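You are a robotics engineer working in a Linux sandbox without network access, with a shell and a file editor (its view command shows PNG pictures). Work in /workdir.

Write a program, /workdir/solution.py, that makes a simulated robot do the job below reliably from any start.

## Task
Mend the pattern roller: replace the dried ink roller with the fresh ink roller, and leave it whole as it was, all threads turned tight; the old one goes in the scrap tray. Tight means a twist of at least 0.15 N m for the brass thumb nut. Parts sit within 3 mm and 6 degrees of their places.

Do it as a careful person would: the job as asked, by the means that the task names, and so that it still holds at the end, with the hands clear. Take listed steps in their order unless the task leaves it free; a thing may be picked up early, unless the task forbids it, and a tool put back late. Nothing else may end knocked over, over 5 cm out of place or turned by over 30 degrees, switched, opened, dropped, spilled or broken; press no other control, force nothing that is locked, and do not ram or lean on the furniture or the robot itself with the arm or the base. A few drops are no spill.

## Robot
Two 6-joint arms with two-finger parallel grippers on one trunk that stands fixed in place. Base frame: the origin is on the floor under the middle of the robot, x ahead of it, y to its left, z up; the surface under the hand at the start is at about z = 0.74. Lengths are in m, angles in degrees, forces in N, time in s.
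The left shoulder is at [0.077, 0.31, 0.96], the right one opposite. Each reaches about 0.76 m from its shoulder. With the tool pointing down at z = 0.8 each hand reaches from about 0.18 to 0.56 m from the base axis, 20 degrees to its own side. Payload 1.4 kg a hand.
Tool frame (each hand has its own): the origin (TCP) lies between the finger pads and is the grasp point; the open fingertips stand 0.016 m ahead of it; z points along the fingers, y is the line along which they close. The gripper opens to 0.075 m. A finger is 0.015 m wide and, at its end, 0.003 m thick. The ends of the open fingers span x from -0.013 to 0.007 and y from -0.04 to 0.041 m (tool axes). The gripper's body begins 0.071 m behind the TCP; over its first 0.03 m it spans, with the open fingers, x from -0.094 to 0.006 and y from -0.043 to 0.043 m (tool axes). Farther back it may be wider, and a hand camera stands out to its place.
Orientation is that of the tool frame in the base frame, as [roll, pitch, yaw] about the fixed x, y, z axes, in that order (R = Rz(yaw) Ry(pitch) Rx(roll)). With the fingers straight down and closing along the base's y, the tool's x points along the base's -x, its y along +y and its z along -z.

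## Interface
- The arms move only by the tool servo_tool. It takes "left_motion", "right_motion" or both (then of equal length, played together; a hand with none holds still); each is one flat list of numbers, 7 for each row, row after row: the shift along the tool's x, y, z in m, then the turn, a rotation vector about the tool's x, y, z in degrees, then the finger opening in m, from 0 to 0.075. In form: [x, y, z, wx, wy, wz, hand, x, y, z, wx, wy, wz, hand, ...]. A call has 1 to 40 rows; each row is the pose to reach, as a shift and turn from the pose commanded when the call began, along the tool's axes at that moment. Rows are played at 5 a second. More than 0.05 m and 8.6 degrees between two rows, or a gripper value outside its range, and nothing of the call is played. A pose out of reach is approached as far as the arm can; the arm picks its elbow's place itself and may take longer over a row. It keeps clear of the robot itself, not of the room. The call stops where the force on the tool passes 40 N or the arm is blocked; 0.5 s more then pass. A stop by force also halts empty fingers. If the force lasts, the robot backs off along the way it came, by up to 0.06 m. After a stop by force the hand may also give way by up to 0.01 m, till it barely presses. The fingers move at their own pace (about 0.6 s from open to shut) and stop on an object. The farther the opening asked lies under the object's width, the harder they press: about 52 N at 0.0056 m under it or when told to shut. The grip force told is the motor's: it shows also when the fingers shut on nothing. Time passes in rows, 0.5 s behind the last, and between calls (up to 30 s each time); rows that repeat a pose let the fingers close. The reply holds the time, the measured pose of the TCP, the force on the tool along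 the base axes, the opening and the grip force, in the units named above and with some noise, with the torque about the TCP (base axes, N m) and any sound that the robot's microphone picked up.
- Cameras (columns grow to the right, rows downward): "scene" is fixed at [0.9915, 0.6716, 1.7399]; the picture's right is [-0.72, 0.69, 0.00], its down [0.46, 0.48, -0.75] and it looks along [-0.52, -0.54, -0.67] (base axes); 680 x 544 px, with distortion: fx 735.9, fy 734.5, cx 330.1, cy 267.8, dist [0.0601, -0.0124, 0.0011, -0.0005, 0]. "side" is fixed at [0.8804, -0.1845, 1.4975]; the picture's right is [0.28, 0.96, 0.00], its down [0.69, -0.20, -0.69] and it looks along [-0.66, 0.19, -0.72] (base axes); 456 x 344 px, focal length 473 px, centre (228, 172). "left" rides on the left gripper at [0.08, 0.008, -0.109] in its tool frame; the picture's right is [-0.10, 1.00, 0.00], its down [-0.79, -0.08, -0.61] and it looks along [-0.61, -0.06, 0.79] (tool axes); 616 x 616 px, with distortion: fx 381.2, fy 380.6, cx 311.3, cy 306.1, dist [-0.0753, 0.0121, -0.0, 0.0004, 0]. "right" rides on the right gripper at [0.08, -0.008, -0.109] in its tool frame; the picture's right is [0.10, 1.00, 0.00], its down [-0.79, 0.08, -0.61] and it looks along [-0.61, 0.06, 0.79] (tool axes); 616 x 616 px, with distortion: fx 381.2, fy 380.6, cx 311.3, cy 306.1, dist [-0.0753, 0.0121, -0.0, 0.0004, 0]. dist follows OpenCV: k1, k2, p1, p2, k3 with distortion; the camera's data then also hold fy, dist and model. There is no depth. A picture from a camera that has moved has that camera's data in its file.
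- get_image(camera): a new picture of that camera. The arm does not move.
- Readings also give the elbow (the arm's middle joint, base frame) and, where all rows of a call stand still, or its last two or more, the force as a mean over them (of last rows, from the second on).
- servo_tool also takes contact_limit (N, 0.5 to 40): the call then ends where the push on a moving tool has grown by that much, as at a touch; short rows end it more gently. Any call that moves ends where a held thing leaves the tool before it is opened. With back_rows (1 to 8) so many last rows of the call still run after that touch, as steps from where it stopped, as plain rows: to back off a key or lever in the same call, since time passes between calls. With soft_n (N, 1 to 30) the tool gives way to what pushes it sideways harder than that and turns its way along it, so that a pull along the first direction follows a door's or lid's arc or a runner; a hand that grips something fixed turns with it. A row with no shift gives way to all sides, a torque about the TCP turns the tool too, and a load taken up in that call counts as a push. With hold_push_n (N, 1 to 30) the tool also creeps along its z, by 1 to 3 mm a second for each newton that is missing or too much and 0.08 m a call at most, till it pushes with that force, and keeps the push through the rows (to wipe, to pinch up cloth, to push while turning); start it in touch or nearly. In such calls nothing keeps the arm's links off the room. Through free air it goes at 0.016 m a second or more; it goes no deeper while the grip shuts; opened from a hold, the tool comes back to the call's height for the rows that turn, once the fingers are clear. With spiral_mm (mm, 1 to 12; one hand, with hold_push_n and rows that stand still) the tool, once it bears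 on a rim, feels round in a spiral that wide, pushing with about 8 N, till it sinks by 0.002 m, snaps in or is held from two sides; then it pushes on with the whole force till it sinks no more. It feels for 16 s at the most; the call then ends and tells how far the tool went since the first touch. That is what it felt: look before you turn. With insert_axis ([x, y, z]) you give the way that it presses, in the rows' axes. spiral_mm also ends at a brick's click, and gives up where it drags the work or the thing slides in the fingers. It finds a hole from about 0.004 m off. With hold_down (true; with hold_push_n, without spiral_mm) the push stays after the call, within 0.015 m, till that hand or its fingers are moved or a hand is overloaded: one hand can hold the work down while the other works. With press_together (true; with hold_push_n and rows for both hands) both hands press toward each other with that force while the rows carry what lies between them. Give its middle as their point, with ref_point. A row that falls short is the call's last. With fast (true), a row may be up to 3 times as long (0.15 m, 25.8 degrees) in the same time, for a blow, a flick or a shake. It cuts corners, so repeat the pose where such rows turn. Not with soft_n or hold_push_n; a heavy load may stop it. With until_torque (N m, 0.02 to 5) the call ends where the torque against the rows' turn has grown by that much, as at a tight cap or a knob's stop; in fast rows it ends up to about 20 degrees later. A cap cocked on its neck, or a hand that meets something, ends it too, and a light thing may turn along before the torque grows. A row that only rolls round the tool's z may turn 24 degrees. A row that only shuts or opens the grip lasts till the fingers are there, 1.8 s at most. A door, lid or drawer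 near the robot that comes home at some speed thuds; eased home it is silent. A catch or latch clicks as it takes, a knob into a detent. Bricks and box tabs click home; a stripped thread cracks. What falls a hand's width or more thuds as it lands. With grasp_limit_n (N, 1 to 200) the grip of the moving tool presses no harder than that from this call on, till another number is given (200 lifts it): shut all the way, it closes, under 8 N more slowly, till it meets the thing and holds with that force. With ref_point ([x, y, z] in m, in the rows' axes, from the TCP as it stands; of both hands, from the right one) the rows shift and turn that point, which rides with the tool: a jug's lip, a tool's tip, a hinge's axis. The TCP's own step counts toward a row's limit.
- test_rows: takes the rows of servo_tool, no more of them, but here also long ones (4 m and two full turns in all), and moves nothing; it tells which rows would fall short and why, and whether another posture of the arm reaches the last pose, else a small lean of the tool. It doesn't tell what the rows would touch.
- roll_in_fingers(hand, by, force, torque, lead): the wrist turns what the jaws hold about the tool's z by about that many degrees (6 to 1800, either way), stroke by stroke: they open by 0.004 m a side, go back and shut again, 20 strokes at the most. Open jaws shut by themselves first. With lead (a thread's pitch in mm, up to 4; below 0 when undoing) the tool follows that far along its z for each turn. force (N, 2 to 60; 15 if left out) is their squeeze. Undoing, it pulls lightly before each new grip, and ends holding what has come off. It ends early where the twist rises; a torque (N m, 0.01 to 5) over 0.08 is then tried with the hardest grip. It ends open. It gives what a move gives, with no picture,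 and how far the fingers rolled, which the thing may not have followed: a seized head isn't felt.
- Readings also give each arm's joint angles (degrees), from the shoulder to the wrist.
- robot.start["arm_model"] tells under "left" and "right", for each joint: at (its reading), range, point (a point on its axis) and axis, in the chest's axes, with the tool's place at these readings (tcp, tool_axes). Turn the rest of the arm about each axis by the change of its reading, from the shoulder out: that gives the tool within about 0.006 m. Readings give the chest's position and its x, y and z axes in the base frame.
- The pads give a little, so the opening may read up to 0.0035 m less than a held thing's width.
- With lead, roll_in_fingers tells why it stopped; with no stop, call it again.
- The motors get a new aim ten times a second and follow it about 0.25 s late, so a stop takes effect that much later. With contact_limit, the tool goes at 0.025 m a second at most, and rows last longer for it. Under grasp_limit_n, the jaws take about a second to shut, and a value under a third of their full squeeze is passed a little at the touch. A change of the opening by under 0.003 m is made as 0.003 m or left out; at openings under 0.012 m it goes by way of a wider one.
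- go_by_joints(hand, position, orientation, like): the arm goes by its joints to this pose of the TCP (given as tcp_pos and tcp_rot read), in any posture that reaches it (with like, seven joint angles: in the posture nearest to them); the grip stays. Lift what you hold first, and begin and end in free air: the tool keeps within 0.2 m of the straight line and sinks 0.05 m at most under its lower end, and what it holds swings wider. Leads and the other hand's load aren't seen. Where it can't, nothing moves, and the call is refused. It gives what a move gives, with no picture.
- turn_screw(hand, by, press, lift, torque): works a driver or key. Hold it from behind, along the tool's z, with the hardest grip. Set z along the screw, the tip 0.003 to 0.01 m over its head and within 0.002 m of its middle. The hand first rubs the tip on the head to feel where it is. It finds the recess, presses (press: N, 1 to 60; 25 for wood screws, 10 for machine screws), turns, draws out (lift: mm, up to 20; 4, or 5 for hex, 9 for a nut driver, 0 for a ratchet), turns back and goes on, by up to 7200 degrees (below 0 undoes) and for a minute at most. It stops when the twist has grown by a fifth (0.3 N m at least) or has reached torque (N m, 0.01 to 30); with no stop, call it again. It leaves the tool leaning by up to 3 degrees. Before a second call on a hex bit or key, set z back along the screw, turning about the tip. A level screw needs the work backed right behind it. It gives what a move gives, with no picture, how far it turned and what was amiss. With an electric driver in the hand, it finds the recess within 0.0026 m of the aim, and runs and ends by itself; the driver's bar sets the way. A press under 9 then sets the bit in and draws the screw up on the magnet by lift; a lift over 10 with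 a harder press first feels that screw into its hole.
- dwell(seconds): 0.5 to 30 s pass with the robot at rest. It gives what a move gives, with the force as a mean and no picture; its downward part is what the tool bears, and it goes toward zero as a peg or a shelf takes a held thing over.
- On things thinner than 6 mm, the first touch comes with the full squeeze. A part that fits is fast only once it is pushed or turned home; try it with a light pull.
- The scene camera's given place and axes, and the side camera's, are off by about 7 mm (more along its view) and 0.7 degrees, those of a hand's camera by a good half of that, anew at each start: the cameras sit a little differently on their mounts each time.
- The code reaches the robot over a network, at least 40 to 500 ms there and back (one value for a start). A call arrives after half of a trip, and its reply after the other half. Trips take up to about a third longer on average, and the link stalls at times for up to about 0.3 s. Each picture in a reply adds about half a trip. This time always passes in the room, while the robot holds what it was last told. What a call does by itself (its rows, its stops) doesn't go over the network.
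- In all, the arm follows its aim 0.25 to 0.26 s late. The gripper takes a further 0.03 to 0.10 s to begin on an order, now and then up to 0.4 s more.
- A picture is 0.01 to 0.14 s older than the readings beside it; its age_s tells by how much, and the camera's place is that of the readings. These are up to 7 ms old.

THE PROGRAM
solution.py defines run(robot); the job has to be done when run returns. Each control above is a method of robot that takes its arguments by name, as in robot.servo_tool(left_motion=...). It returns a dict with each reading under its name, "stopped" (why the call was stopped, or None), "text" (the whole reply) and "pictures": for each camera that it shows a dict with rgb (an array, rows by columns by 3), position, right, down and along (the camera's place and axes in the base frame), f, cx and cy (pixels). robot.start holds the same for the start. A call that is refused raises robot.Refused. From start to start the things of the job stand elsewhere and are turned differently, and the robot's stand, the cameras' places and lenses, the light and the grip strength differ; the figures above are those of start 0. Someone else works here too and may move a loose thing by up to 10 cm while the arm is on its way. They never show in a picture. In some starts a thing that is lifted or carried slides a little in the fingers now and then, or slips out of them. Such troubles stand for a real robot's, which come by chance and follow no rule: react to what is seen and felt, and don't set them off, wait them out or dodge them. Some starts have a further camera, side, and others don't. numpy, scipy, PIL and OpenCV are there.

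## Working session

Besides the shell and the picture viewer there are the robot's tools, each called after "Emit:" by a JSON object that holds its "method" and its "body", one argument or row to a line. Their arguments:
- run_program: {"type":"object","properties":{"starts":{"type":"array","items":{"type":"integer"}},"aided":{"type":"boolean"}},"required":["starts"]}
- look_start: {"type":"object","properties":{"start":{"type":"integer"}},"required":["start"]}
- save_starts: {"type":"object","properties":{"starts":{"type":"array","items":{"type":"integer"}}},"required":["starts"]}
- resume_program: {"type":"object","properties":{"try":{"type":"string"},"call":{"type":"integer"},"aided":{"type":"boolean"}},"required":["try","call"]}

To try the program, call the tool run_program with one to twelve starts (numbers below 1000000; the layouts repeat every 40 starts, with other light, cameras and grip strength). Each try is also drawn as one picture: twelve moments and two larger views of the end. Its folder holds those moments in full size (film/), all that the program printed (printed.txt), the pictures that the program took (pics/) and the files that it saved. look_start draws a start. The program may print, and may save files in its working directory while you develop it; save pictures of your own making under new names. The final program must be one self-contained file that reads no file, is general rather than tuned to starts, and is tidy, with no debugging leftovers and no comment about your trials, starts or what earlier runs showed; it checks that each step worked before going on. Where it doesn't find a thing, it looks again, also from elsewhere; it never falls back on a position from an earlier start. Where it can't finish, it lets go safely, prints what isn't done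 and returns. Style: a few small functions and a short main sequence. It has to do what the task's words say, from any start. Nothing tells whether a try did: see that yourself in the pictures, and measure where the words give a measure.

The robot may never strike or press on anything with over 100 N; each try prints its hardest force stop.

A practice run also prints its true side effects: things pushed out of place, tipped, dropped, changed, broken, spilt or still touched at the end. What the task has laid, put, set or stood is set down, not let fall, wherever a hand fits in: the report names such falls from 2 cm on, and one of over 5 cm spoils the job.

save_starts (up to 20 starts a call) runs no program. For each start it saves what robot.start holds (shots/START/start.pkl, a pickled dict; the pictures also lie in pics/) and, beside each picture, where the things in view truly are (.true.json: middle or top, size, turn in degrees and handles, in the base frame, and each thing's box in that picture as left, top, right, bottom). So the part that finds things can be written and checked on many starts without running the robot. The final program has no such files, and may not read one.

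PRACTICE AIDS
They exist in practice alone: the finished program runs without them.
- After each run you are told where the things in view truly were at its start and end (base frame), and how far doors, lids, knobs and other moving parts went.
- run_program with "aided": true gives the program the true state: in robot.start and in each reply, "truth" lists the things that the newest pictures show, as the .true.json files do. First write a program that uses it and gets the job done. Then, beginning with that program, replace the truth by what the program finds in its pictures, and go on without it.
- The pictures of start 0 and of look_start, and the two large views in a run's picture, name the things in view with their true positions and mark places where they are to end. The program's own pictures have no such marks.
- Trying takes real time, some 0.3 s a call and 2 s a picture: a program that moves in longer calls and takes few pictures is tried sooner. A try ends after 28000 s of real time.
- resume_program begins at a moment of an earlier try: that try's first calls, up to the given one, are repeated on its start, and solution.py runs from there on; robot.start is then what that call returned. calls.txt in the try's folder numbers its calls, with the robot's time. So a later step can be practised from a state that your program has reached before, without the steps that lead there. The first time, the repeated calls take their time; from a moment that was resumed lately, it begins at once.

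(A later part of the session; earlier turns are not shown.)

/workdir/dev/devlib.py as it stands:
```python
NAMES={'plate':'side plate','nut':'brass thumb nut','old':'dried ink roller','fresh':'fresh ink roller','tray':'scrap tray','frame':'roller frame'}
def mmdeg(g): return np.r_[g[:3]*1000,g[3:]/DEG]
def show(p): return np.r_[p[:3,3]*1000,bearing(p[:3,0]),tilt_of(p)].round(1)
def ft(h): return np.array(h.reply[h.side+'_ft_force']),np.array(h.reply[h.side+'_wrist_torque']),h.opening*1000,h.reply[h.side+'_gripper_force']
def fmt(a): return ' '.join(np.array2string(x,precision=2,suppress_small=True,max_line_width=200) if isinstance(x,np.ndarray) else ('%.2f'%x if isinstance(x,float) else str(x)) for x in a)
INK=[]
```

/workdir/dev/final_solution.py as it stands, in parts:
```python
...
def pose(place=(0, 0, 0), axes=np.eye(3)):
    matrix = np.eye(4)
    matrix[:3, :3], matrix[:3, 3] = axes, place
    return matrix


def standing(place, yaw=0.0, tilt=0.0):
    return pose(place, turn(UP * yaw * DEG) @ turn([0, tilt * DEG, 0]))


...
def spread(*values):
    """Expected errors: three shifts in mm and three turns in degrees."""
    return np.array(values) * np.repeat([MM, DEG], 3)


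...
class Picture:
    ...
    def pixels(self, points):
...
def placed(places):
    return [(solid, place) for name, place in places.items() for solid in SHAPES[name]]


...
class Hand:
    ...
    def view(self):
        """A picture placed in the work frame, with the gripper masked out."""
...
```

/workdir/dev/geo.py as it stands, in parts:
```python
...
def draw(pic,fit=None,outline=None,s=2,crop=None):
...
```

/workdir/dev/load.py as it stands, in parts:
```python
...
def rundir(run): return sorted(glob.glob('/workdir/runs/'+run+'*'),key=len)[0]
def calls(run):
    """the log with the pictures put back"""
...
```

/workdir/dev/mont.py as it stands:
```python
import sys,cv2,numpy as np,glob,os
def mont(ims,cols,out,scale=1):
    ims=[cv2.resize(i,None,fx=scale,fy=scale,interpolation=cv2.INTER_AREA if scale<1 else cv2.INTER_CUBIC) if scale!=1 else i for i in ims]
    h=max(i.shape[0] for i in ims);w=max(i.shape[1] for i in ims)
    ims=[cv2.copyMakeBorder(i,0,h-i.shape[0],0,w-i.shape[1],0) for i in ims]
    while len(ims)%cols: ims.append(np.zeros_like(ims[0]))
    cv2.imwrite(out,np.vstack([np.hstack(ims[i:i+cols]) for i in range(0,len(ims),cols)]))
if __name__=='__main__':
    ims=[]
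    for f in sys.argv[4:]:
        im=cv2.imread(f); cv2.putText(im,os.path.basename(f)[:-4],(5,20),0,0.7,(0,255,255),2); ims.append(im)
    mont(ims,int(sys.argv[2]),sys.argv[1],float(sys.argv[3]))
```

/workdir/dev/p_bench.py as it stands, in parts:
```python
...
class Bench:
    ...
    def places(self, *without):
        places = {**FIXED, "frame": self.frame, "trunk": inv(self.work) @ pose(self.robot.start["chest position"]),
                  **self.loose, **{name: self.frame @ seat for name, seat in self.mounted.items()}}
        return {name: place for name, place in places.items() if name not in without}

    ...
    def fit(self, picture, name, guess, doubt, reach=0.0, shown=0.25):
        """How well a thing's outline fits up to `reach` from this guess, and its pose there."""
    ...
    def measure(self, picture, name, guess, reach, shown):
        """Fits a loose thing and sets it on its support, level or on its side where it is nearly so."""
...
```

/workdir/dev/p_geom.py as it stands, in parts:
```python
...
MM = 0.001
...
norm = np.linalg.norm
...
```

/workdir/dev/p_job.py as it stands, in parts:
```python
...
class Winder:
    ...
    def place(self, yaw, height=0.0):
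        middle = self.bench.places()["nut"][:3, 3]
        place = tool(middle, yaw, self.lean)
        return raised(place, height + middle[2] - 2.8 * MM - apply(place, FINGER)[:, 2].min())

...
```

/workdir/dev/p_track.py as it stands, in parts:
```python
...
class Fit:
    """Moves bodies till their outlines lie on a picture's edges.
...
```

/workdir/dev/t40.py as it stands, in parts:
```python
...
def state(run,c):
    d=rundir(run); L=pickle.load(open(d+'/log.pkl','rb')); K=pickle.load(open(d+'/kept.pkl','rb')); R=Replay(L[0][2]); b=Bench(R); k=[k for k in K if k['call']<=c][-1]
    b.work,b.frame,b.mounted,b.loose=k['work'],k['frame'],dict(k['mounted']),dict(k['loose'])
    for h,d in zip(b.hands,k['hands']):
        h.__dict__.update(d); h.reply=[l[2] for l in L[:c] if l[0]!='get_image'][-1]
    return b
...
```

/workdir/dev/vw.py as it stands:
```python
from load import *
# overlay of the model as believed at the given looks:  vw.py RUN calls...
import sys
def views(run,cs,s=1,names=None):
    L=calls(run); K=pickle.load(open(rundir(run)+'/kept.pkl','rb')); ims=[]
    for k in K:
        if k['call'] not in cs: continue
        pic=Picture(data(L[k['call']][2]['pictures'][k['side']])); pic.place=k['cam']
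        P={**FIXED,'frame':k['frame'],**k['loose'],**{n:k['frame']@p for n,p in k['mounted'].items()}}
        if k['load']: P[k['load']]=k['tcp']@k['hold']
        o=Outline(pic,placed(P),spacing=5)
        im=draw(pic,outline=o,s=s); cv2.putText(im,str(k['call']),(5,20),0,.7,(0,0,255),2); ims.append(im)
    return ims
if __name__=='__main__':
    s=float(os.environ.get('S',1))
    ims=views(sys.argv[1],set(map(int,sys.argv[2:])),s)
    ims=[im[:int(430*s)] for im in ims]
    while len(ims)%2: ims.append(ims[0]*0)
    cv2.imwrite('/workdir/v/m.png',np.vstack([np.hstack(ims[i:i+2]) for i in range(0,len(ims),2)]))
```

```bash
cd /workdir/dev; S=1 python3 vw.py 026_start22 138 156 158 177; cat load.py t40.py
```

```text
import sys,pickle,glob,os,json,time
sys.path.insert(0,'/workdir/dev')
for _p in('geom','track','model','hand','bench','plan'):
    if os.path.exists('/workdir/dev/p_%s.py'%_p): exec(compile(open('/workdir/dev/p_%s.py'%_p).read(),'p_%s.py'%_p,'exec'))
exec(open('/workdir/dev/devlib.py').read())
VERBOSE=[0]
def note(*a):
    if VERBOSE[0]: print(fmt(a))
def truth(*a): return ''
def keep(*a): pass
from mont import mont
np.set_printoptions(precision=2,suppress=True,linewidth=170)
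def rgb(f): return cv2.imread(f)[...,::-1].copy()
def rundir(run): return sorted(glob.glob('/workdir/runs/'+run+'*'),key=len)[0]
def calls(run):
    """the log with the pictures put back"""
    d=rundir(run)
    L=pickle.load(open(d+'/log.pkl','rb')); fs=sorted(glob.glob(d+'/pics/*.png'),key=lambda f:int(os.path.basename(f).split('_')[0]))
    n=sum(1 for c in L if c[0]=='get_image'); later=fs[len(fs)-n:]; k=0
    for name,kw,r in L:
        if name=='get_image':
            assert kw['camera'] in later[k]; r['pictures'][kw['camera']]['file']=later[k]; k+=1
    for c,p in L[0][2]['pictures'].items(): p['file']=d+'/pics/000_%s.png'%c
    return L
def data(p): return {**p,'rgb':rgb(p['file'])}
def draw(pic,fit=None,outline=None,s=2):
    im=cv2.resize(pic.rgb[...,::-1].astype(np.uint8),None,fx=s,fy=s,interpolation=cv2.INTER_CUBIC)
    for f in (fit if isinstance(fit,list) else [fit] if fit else []):
        o=f.outline
        if not hasattr(f,'found') or len(f.found)!=len(o.pixels): continue
        for p,ok in zip(o.pixels,f.found): cv2.circle(im,tuple(((p+.5)*s-.5).round().astype(int).tolist()),1,(0,255,0) if ok else (255,0,255),-1)
    if outline is not None:
        for p in outline.pixels: cv2.circle(im,tuple(((p+.5)*s-.5).round().astype(int).tolist()),1,(255,0,0),-1)
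    return im
def shot(s):
    st=pickle.load(open('/workdir/shots/%d/start.pkl'%s,'rb')); T={}
    for c in st['pictures']: T.update({t['name']:t for t in json.load(open('/workdir/shots/%d/pics/000_%s.true.json'%(s,c)))['things']})
    c=T['pattern roller board']['centre']; return st,T,pose([c[0]+.06,c[1]+.051,.749])
class Replay:
    def __init__(s,start): s.start=start; s.next=None
    def get_image(s,camera): return {'pictures':{camera:data(s.next)}}
from load import *
def state(run,c):
    d=rundir(run); L=pickle.load(open(d+'/log.pkl','rb')); K=pickle.load(open(d+'/kept.pkl','rb')); R=Replay(L[0][2]); b=Bench(R); k=[k for k in K if k['call']<=c][-1]
    b.work,b.frame,b.mounted,b.loose=k['work'],k['frame'],dict(k['mounted']),dict(k['loose'])
    for h,d in zip(b.hands,k['hands']):
        h.__dict__.update(d); h.reply=[l[2] for l in L[:c] if l[0]!='get_image'][-1]
    return b
if __name__=='__main__':
  for c in (190,216):
    b=state('020_start61',c); print(b.work[:3,3],{n:show(p) for n,p in b.loose.items()})
    relief=Relief(b.places('old'))
    for h in b.hands:
        print(h.side,mmdeg(h.error))
        for nm,pt in(('tray',b.loose['tray'][:3,3]+UP*.005),('old',b.places()['old'][:3,3])):
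          for lean in (0,8,*LEANS,43):
            print(nm,lean,' '.join('%3d/%d'%(h.spare(tool(pt+UP*.015,y,lean)),relief.room(apply(tool(pt+UP*.003,y,lean),gripper_round('old')))) for y in YAWS))
```

View /workdir/v/m.png

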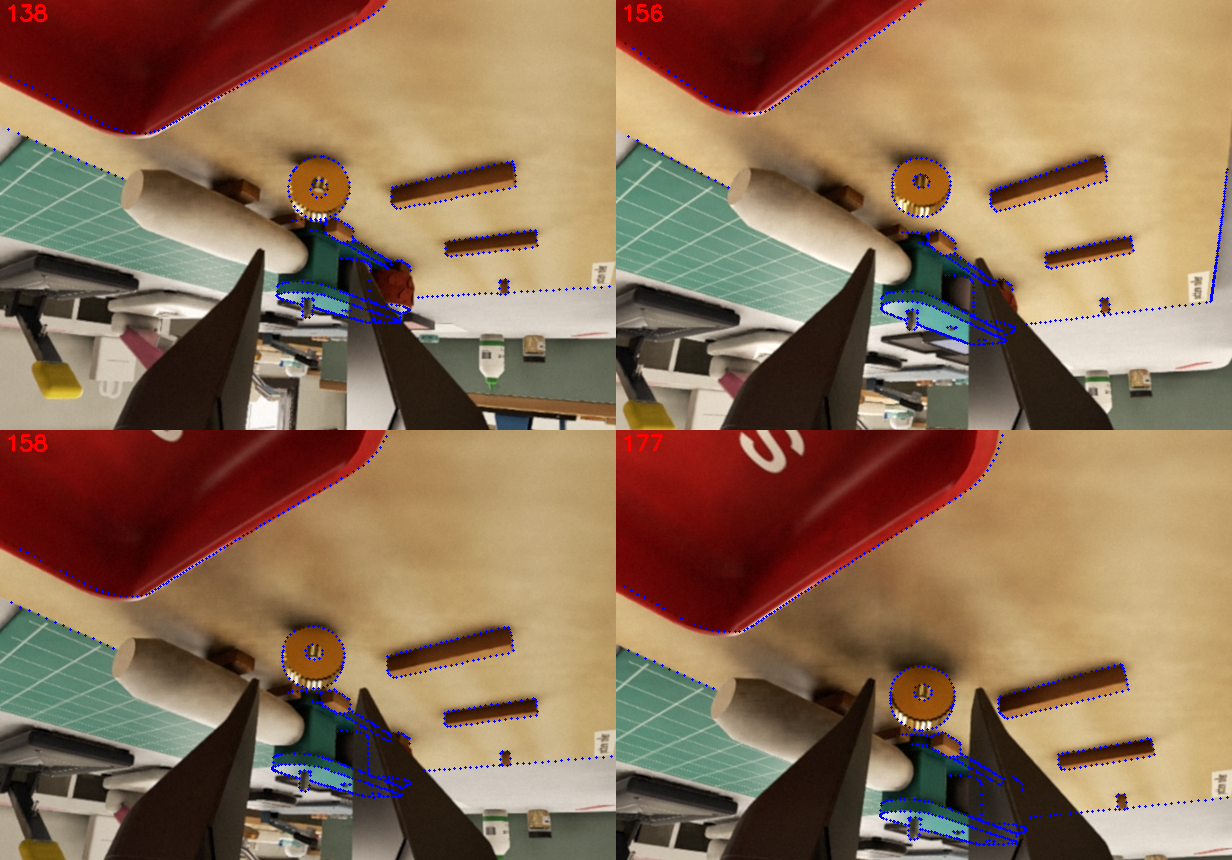

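```bash
cd /workdir/dev; cat > t56.py <<'E'
from t40 import *
run='026_start22'; L=calls(run); K=pickle.load(open(rundir(run)+'/kept.pkl','rb')); ims=[]
def picture(b,k):
    h=[x for x in b.hands if x.side==k['side']][0]; b.robot.next=L[k['call']][2]['pictures'][k['side']]
    pic=h.view(); pic.place=k['cam']; return pic
for k in K:
    if k['call'] not in (138,143,148,156,158,163,177,193,209): continue
    b=state(run,k['call']); pic=picture(b,k)
    g=standing([-.0492,-.1077,.0119],49.6,90)
    m,p=b.fit(pic,'nut',g,spread(2,2,0,0,0,3)); m2,p2=b.measure(pic,'nut',g,8*MM,.25); m3,p3=b.measure(pic,'nut',standing(g[:3,3],0),8*MM,.25)
    print(k['call'],'%.2f'%m,show(p),'measure %.2f'%m2,show(p2),'level %.2f'%m3,show(p3))
    f=Fit(pic,[(placed({'nut':g}),pose(g[:3,3]),spread(2,2,0,0,0,3))],0,placed(b.places('nut','board')))
    im=draw(pic,f,s=4); u,v=(pic.pixels(g[:3,3])*4).astype(int); ims.append(im[v-170:v+170,u-170:u+170])
cv2.imwrite('/workdir/v/m.png',np.vstack([np.hstack(ims[i:i+3]) for i in (0,3,6)]))
E
python3 t56.py
```

```text
138 0.60 [ -50.  -108.6   11.9 -122.9   90. ] measure 0.60 [ -52.8 -112.3   12.1   50.    67.4] level 0.66 [ -45.8 -102.4    6.8 -111.2   21. ]
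143 0.83 [ -50.5 -108.9   11.9 -120.4   90. ] measure 0.83 [ -50.5 -108.9   11.9 -129.6   90. ] level 0.78 [ -48.7 -104.     7.3  -11.    19.4]
148 0.40 [ -49.5 -108.4   11.9 -105.3   90. ] measure 0.66 [ -50.3 -109.3   11.9   53.4   90. ] level 0.00 [ -51.9 -112.     7.7   -0.7    9.6]
156 0.66 [ -50.1 -108.9   11.9  109.3   90. ] measure 0.67 [ -50.2 -108.9   11.9   49.6   90. ] level 0.59 [ -46.5 -103.4    5.   -84.7    0. ]
158 0.62 [ -50.1 -108.7   11.9 -120.7   90. ] measure 0.67 [ -52.7 -112.4   12.2   54.    68.1] level 0.62 [ -45.9 -102.9    6.6 -115.6   17.6]
163 0.83 [ -50.4 -108.9   11.9 -136.6   90. ] measure 0.83 [ -50.4 -108.9   11.9 -129.7   90. ] level 0.82 [ -48.5 -105.2    7.4   15.4   21.2]
177 0.62 [ -50.3 -108.9   11.9 -124.8   90. ] measure 0.62 [ -50.3 -108.9   11.9 -129.8   90. ] level 0.69 [ -46.  -103.2    6.6 -119.    16.3]
193 0.63 [ -50.2 -108.8   11.9   39.7   90. ] measure 0.65 [ -50.2 -108.8   11.9   48.7   90. ] level 0.62 [ -46.  -102.7    6.5 -109.8   16.5]
209 0.63 [ -50.2 -108.8   11.9 -123.6   90. ] measure 0.63 [ -50.3 -108.8   11.9 -129.9   90. ] level 0.70 [ -46.1 -103.     6.4 -114.6   15.2]
```

View /workdir/v/m.png

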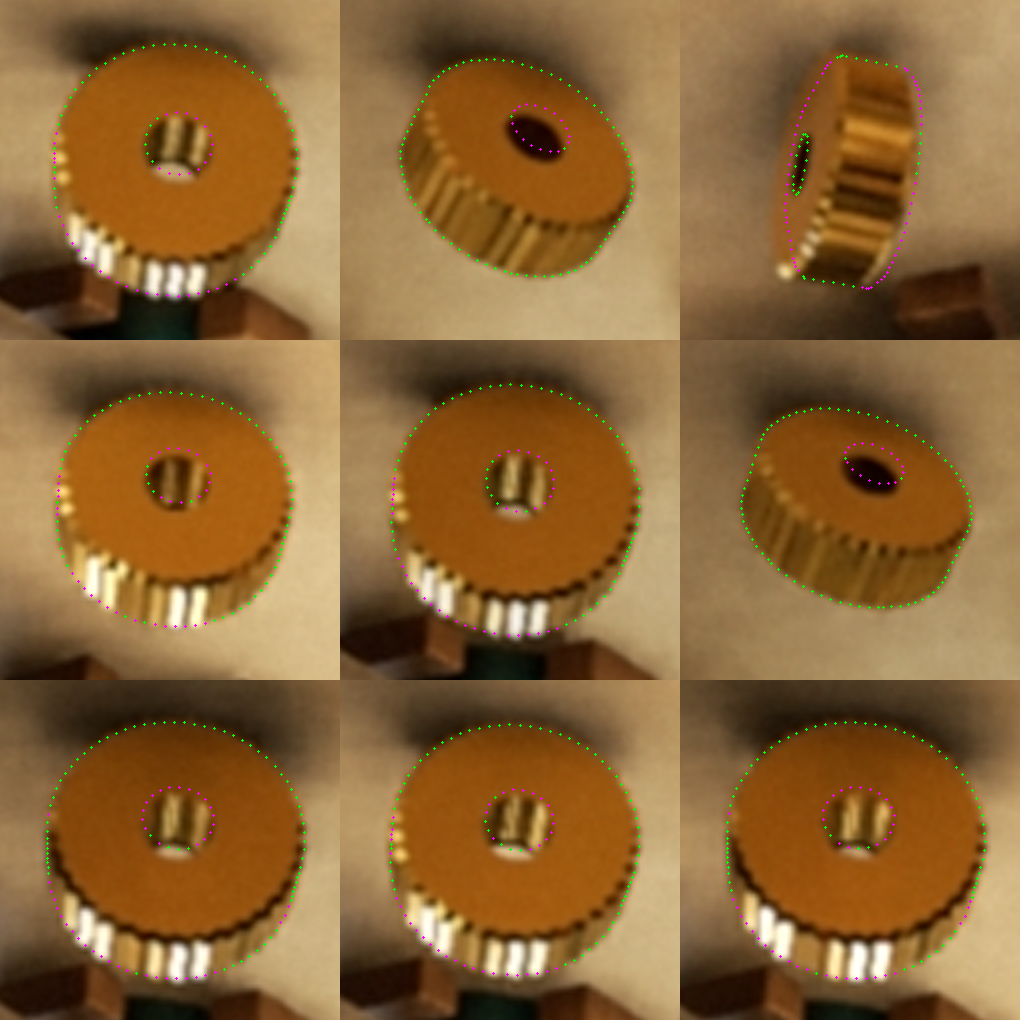

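```bash
cd /workdir; grep -E "plan|lowered|replan|gripped|down|seated|hold|load" runs/026_start6/notes.txt | awk '$1>243 && $1<345' | cut -c1-200
```

```text
244 447s plan nut left [-30.   22.    3.6   0.   22.    0. ] put -30.00 22.00 [ -0.6 -43.7  53.3  -0.3   0. ] (41,)
256 473s gripped nut [ 0.2 -1.1 -0.2] [-0.01 -0.03  0.  ] 22.60 21.40
257 473s hold nut [-1.42  0.88 -4.15]
261 480s    load nut 0.74 0.74 57 [-0.16  0.15  0.1  -0.04  1.66  0.02] tilt 1.88
263 484s    load nut 0.79 0.78 61 [ 0.02  0.02  0.06  0.    0.27 -0.01] tilt 0.27
265 486s    load nut 0.46 0.65 47 [-0.96 -0.13  0.73 -0.03 10.88 -0.  ] tilt 10.81
265 486s lowered [ 0.25 -0.13  3.92] [ 0.25 -0.13  3.92] [-0.5  0.8  0.1] [ 0.01 -0.01  0.02] 22.40 26.10 T(2,-45,58 107/170) T(0,-48,26 -90/0)
268 491s    load nut 0.66 0.68 48 [-0.01 -0.01 -0.   -0.02  0.23  0.02] tilt 10.92
270 494s    load nut 0.62 0.62 45 [ 0.04 -0.04  0.    0.02 -0.43 -0.01] tilt 10.60
270 494s lowered [-1.66  1.37 -4.31] [-1.66  1.37 -4.31] [0.4 0.1 3.6] [ 0.02 -0.01  0.  ] 22.40 25.80 T(0,-44,50 107/170) T(0,-48,27 -90/0)
273 499s    load nut 0.66 0.66 48 [-0.03 -0.04  0.02 -0.    0.57  0.  ] tilt 12.72
275 503s    load nut 0.68 0.67 50 [-0.01  0.02 -0.01 -0.05 -0.01  0.04] tilt 12.47
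277 506s    load nut 0.59 0.56 43 [-0.04  0.04  0.02 -0.03 -0.01  0.02] tilt 12.49
279 510s    load nut 0.64 0.62 47 [ 0.04 -0.06  0.05 -0.06  0.28  0.04] tilt 13.41
281 513s    load nut 0.68 0.65 50 [-0.02  0.04 -0.   -0.04 -0.39  0.03] tilt 13.26
283 517s    load nut 0.68 0.68 50 [-0.01  0.03  0.02 -0.02 -0.23  0.01] tilt 12.85
285 518s    load nut 0.68 0.68 50 [-0.06 -0.06 -0.02 -0.09  0.19  0.06] tilt 13.06
285 518s lowered [ 1.05 -1.03  9.49] [ 1.05 -1.03  9.49] [-5.3  3.6  0.4] [-0.02 -0.04  0.01] 22.40 26.10 T(3,-46,63 106/168) T(0,-48,26 -90/0)
288 523s    load nut 0.65 0.65 48 [ 0.03 -0.07  0.03 -0.1  -0.15  0.07] tilt 12.92
290 526s    load nut 0.65 0.65 48 [-0.06  0.08  0.05 -0.01  0.06  0.  ] tilt 12.81
292 529s    load nut 0.68 0.70 50 [ 0.01 -0.03  0.06 -0.03 -0.21  0.03] tilt 13.10
292 529s lowered [-1.63  0.9  -2.51] [-1.63  0.9  -2.51] [-3.8  2.6  0.1] [-0.06 -0.04  0.  ] 22.40 25.80 T(1,-44,51 106/168) T(0,-48,27 -90/1)
297 538s    load nut 0.63 0.62 46 [ 0.04  0.21  0.03  0.17 -0.4  -0.12] tilt 12.17
299 542s down [ -47.1 -110.1    8.8   -8.7   12.5] 2.46 T(-45,-109,9 106/168)
303 546s plan nut left [-70.   22.    3.6   0.   22.    0. ] put -50.00 22.00 [ -0.2 -44.3  53.3  -0.6   0. ] (41,)
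312 563s gripped nut [-0.3 -0.6  1.1] [0.03 0.03 0.04] 23.00 21.00
313 563s hold nut [ 0.13  0.73 -4.74]
317 570s    load nut 0.77 0.76 59 [-0.22 -0.11  0.11 -0.07  1.71  0.03] tilt 2.11
319 573s    load nut 0.79 0.78 60 [-0.03 -0.1   0.07 -0.11  0.16  0.05] tilt 0.40
321 577s    load nut 0.79 0.79 62 [-0.02 -0.08  0.07 -0.13 -0.15  0.06] tilt 0.33
323 580s    load nut 0.78 0.75 59 [-0.04  0.04  0.05 -0.03 -0.01  0.02] tilt 0.50
325 584s    load nut 0.79 0.80 60 [-0.03 -0.01  0.05 -0.07 -0.17  0.03] tilt 0.14
327 587s    load nut 0.78 0.79 59 [-0.06 -0.03  0.04 -0.1   0.1   0.05] tilt 0.12
329 589s    load nut 0.83 0.84 64 [-0.2   0.    0.17 -0.09  2.55  0.04] tilt 2.17
329 589s lowered [0.18 0.39 4.32] [0.18 0.39 4.32] [-1.3  0.8  0.5] [-0.02  0.03  0.  ] 23.00 21.20 T(1,-45,58 129/179) T(0,-48,26 -90/0)
331 593s    load nut 0.25 0.51 39 [-1.9   0.16 -2.    0.05 29.   -0.01] tilt 1.48
331 593s lowered [ 2.67 -3.04  0.94] [ 2.67 -3.04  0.94] [-0.9  0.2  5.8] [ 0.02 -0.01  0.  ] 22.80 26.50 T(3,-48,56 122/146) T(0,-48,26 -90/0)
334 597s    load nut 0.36 0.54 41 [-2.83  0.03 -1.95 -0.01 26.9  -0.  ] tilt 2.16
336 601s    load nut 0.28 0.52 44 [-3.09 -0.08 -1.77 -0.08 26.52  0.05] tilt 1.75
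338 604s    load nut 0.29 0.57 43 [-2.89 -0.09 -2.07 -0.06 27.57  0.02] tilt 28.48
340 608s    load nut 0.45 0.48 38 [ 0.   -0.07  0.12 -0.03 -0.38  0.04] tilt 29.61
342 611s    load nut 0.48 0.56 43 [-0.32 -0.02  0.73 -0.05  0.17  0.07] tilt 30.63
344 615s    load nut 0.56 0.61 45 [-0.1  -0.08  0.03 -0.03 -0.54  0.05] tilt 30.92
```

```bash
cd /workdir/dev; cat > t57.py <<'E'
from t40 import *
import re,sys
def picture(b,k,L):
    h=[x for x in b.hands if x.side==k['side']][0]; b.robot.next=L[k['call']][2]['pictures'][k['side']]
    pic=h.view(); pic.place=k['cam']; return pic
def items(runs):
  for run in runs:
    run=os.path.basename(run)
    if not os.path.exists(rundir(run)+'/kept.pkl'): continue
    L=calls(run); K={k['call']:k for k in pickle.load(open(rundir(run)+'/kept.pkl','rb'))}; seen=set()
    for l in open(rundir(run)+'/notes.txt'):
        m=re.match(r'\s*(\d+) .* (?:track|spot) nut ([\d.]+) \[([^\]]*)\] T\((-?\d+),(-?\d+),(-?\d+) (-?\d+)/(\d+)\)',l)
        if not m or int(m[1]) not in K or int(m[1]) in seen or float(m[2])<.55: continue
        c=int(m[1]); seen.add(c); b=state(run,c); yield run,c,b,picture(b,K[c],L),np.array(m[3].split(),float),[int(x) for x in m.groups()[3:]]
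if __name__=='__main__':
  for run,c,b,pic,est,T in items(sorted(glob.glob('/workdir/runs/'+sys.argv[1]))):
    if 10<T[4]<170 or est[4]>10: continue
    out=[]
    for tilt in (0,180):
        g=standing(est[:3]*MM,0,tilt); m,p=b.fit(pic,'nut',g,spread(2,2,0,0,0,3),3*MM); out.append(m)
    eye=pic.place[:3,3]-est[:3]*MM
    print(run,c,'true',T[4],'up %.2f down %.2f  diff %+.2f'%(*out,out[0]-out[1]),'dist %.0f elev %.0f'%(norm(eye)*1000,np.degrees(np.arcsin(eye[2]/norm(eye)))),'WRONG' if (out[0]>out[1])!=(T[4]<90) else '')
E
(OMP_NUM_THREADS=1 python3 t57.py '02[456]_*' > o1 2>&1 & OMP_NUM_THREADS=1 python3 t57.py '02[23]_*' > o2 2>&1; wait); wc -l o1 o2; grep -c WRONG o1 o2; grep "true 1[78]" o1 | head -70; echo; cat o1 o2 | grep "true [0-9] " | awk '{print $10, $0}' | sort -n | head -20 | cut -d' ' -f2-
```

```text
  196 o1
  101 o2
  297 total
o1:29
o2:1
024_start82 138 true 180 up 0.58 down 0.67  diff -0.09 dist 272 elev 71 
024_start82 272 true 180 up 0.76 down 0.91  diff -0.15 dist 182 elev 46 
024_start82 274 true 180 up 0.76 down 0.92  diff -0.16 dist 164 elev 40 
024_start82 276 true 180 up 0.75 down 0.91  diff -0.16 dist 153 elev 35 
024_start82 278 true 179 up 0.80 down 1.00  diff -0.20 dist 153 elev 35 
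024_start82 285 true 180 up 0.62 down 0.68  diff -0.06 dist 267 elev 83 
024_start82 292 true 180 up 0.81 down 0.84  diff -0.03 dist 283 elev 65 
024_start82 299 true 180 up 0.71 down 0.84  diff -0.13 dist 265 elev 74 
024_start82 303 true 180 up 0.73 down 0.90  diff -0.18 dist 182 elev 53 
024_start82 305 true 180 up 0.76 down 0.94  diff -0.18 dist 165 elev 47 
024_start82 307 true 180 up 0.78 down 1.00  diff -0.22 dist 152 elev 42 
024_start82 310 true 180 up 0.75 down 0.97  diff -0.22 dist 154 elev 41 
024_start87 142 true 180 up 0.55 down 0.56  diff -0.01 dist 256 elev 83 
024_start87 391 true 180 up 0.69 down 0.84  diff -0.16 dist 166 elev 37 
024_start87 393 true 180 up 0.65 down 0.60  diff +0.04 dist 156 elev 29 WRONG
024_start87 395 true 180 up 0.59 down 0.54  diff +0.05 dist 150 elev 23 WRONG
024_start87 398 true 180 up 0.59 down 0.60  diff -0.01 dist 150 elev 23 
024_start90 338 true 180 up 0.85 down 0.91  diff -0.05 dist 300 elev 62 
024_start90 342 true 180 up 0.81 down 0.91  diff -0.10 dist 182 elev 52 
024_start90 344 true 180 up 0.80 down 0.78  diff +0.01 dist 165 elev 46 WRONG
024_start90 346 true 180 up 0.69 down 0.73  diff -0.03 dist 152 elev 42 
024_start90 351 true 180 up 0.51 down 0.63  diff -0.12 dist 153 elev 41 
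024_start90 364 true 180 up 0.84 down 0.86  diff -0.02 dist 177 elev 53 
024_start90 368 true 180 up 0.65 down 0.72  diff -0.06 dist 179 elev 53 
024_start90 370 true 180 up 0.74 down 0.72  diff +0.02 dist 166 elev 48 WRONG
024_start90 388 true 180 up 0.82 down 0.96  diff -0.14 dist 174 elev 41 
024_start90 392 true 180 up 0.84 down 0.82  diff +0.02 dist 176 elev 48 WRONG
024_start90 394 true 180 up 0.94 down 0.88  diff +0.07 dist 162 elev 42 WRONG
024_start90 411 true 180 up 0.89 down 0.91  diff -0.02 dist 279 elev 51 
024_start90 424 true 180 up 0.88 down 0.94  diff -0.07 dist 277 elev 52 
024_start90 431 true 180 up 0.84 down 0.77  diff +0.07 dist 154 elev 42 WRONG
024_start90 434 true 180 up 0.74 down 0.82  diff -0.08 dist 152 elev 41 
025_start0 171 true 180 up 0.81 down 0.98  diff -0.17 dist 160 elev 33 
025_start0 174 true 180 up 0.80 down 0.93  diff -0.14 dist 180 elev 51 
025_start0 176 true 180 up 0.75 down 0.97  diff -0.22 dist 162 elev 47 
025_start0 178 true 180 up 0.77 down 0.95  diff -0.19 dist 150 elev 42 
025_start0 180 true 180 up 0.71 down 0.96  diff -0.25 dist 149 elev 41 
025_start2 174 true 180 up 0.46 down 0.52  diff -0.06 dist 267 elev 76 
025_start2 178 true 180 up 0.78 down 0.93  diff -0.15 dist 172 elev 52 
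025_start2 180 true 180 up 0.74 down 0.92  diff -0.18 dist 157 elev 47 
025_start2 182 true 180 up 0.76 down 0.95  diff -0.19 dist 145 elev 42 
025_start2 185 true 180 up 0.76 down 0.99  diff -0.23 dist 144 elev 42 
025_start2 194 true 180 up 0.81 down 0.94  diff -0.13 dist 166 elev 49 
025_start2 202 true 180 up 0.79 down 0.95  diff -0.16 dist 173 elev 51 
025_start2 204 true 180 up 0.77 down 0.93  diff -0.16 dist 155 elev 46 
025_start2 206 true 180 up 0.75 down 0.97  diff -0.21 dist 144 elev 41 
025_start2 211 true 180 up 0.73 down 1.00  diff -0.27 dist 145 elev 41 
025_start2 260 true 180 up 0.65 down 0.62  diff +0.03 dist 264 elev 75 WRONG
025_start2 265 true 180 up 0.80 down 0.95  diff -0.15 dist 167 elev 37 
025_start2 267 true 180 up 0.80 down 0.89  diff -0.09 dist 152 elev 28 
025_start2 269 true 180 up 0.69 down 0.86  diff -0.17 dist 145 elev 22 
025_start2 272 true 180 up 0.71 down 0.87  diff -0.16 dist 147 elev 21 
025_start2 296 true 180 up 0.79 down 0.91  diff -0.12 dist 166 elev 26 
025_start2 301 true 180 up 0.60 down 0.85  diff -0.25 dist 175 elev 51 
025_start2 303 true 180 up 0.63 down 0.83  diff -0.20 dist 158 elev 46 
025_start2 305 true 180 up 0.55 down 0.88  diff -0.34 dist 145 elev 42 
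025_start2 311 true 180 up 0.74 down 0.96  diff -0.22 dist 146 elev 41 
025_start5 174 true 180 up 0.56 down 0.63  diff -0.07 dist 279 elev 76 
025_start5 177 true 180 up 0.80 down 0.95  diff -0.16 dist 187 elev 51 
025_start5 179 true 180 up 0.79 down 0.94  diff -0.15 dist 171 elev 47 
025_start5 181 true 180 up 0.73 down 0.95  diff -0.22 dist 160 elev 43 
025_start5 187 true 180 up 0.74 down 0.96  diff -0.22 dist 151 elev 42 
025_start6 231 true 180 up 0.42 down 0.47  diff -0.05 dist 271 elev 75 
025_start6 234 true 180 up 0.69 down 0.96  diff -0.27 dist 173 elev 52 
025_start6 236 true 180 up 0.77 down 0.94  diff -0.18 dist 157 elev 48 
025_start6 238 true 180 up 0.72 down 0.97  diff -0.25 dist 144 elev 43 
025_start6 243 true 179 up 0.71 down 1.00  diff -0.29 dist 142 elev 42 
025_start6 252 true 180 up 0.68 down 0.95  diff -0.27 dist 161 elev 49 
025_start6 258 true 180 up 0.80 down 0.96  diff -0.16 dist 173 elev 48 
025_start6 260 true 180 up 0.79 down 0.95  diff -0.16 dist 158 elev 41 

024_start80 579 true 0 up 0.72 down 0.82  diff -0.11 dist 196 elev 82 WRONG
024_start85 141 true 0 up 0.65 down 0.73  diff -0.08 dist 276 elev 75 WRONG
024_start85 559 true 0 up 0.54 down 0.60  diff -0.06 dist 267 elev 78 WRONG
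024_start80 594 true 0 up 0.52 down 0.56  diff -0.04 dist 267 elev 76 WRONG
026_start1 246 true 0 up 0.70 down 0.74  diff -0.04 dist 184 elev 64 WRONG
023_start66 287 true 0 up 0.86 down 0.90  diff -0.03 dist 285 elev 68 WRONG
024_start83 138 true 0 up 0.56 down 0.60  diff -0.03 dist 268 elev 75 WRONG
024_start85 518 true 0 up 0.77 down 0.80  diff -0.03 dist 274 elev 76 WRONG
024_start85 536 true 0 up 0.60 down 0.63  diff -0.03 dist 270 elev 76 WRONG
024_start85 539 true 0 up 0.40 down 0.43  diff -0.03 dist 263 elev 77 WRONG
025_start0 265 true 0 up 0.79 down 0.82  diff -0.03 dist 197 elev 83 WRONG
026_start13 181 true 0 up 0.70 down 0.73  diff -0.03 dist 182 elev 83 WRONG
024_start83 440 true 0 up 0.56 down 0.58  diff -0.02 dist 261 elev 76 WRONG
024_start85 512 true 0 up 0.70 down 0.72  diff -0.02 dist 273 elev 76 WRONG
024_start85 521 true 0 up 0.69 down 0.70  diff -0.02 dist 273 elev 77 WRONG
024_start80 591 true 0 up 0.70 down 0.71  diff -0.01 dist 278 elev 76 WRONG
024_start85 515 true 0 up 0.71 down 0.72  diff -0.01 dist 273 elev 77 WRONG
026_start1 235 true 0 up 0.82 down 0.83  diff -0.01 dist 189 elev 82 WRONG
024_start90 145 true 0 up 0.53 down 0.53  diff +0.00 dist 268 elev 76 WRONG
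025_start22 230 true 0 up 0.93 down 0.93  diff +0.00 dist 286 elev 64 WRONG
```

```bash
cd /workdir/dev; cat > t58.py <<'E'
from t57 import *
want={'024_start82':[138,285],'024_start87':[142,395],'025_start2':[174],'025_start6':[231],'024_start85':[539,559],'024_start80':[594,579],'024_start90':[145,431]}
ims=[]
for run,c,b,pic,est,T in items(want):
    if c not in want[run]: continue
    g=standing(est[:3]*MM,0,180*(T[4]>90))
    f=Fit(pic,[(placed({'nut':g}),pose(g[:3,3]),spread(2,2,0,0,0,3))],5,placed(b.places('nut','board')))
    s=6 if norm(pic.place[:3,3]-g[:3,3])>.2 else 4
    im=draw(pic,f,s=s); u,v=(pic.pixels(g[:3,3])*s).astype(int); im=cv2.copyMakeBorder(im,150,150,150,150,0)[v:v+300,u:u+300].copy(); cv2.putText(im,'%s %d %d %.2f'%(run[4:],c,T[4],f.match),(3,16),0,.5,(0,0,255),1); ims.append(im)
cv2.imwrite('/workdir/v/m.png',np.vstack([np.hstack(ims[i:i+4]) for i in (0,4,8)]))
E
python3 t58.py
```

```text
(no output)
```

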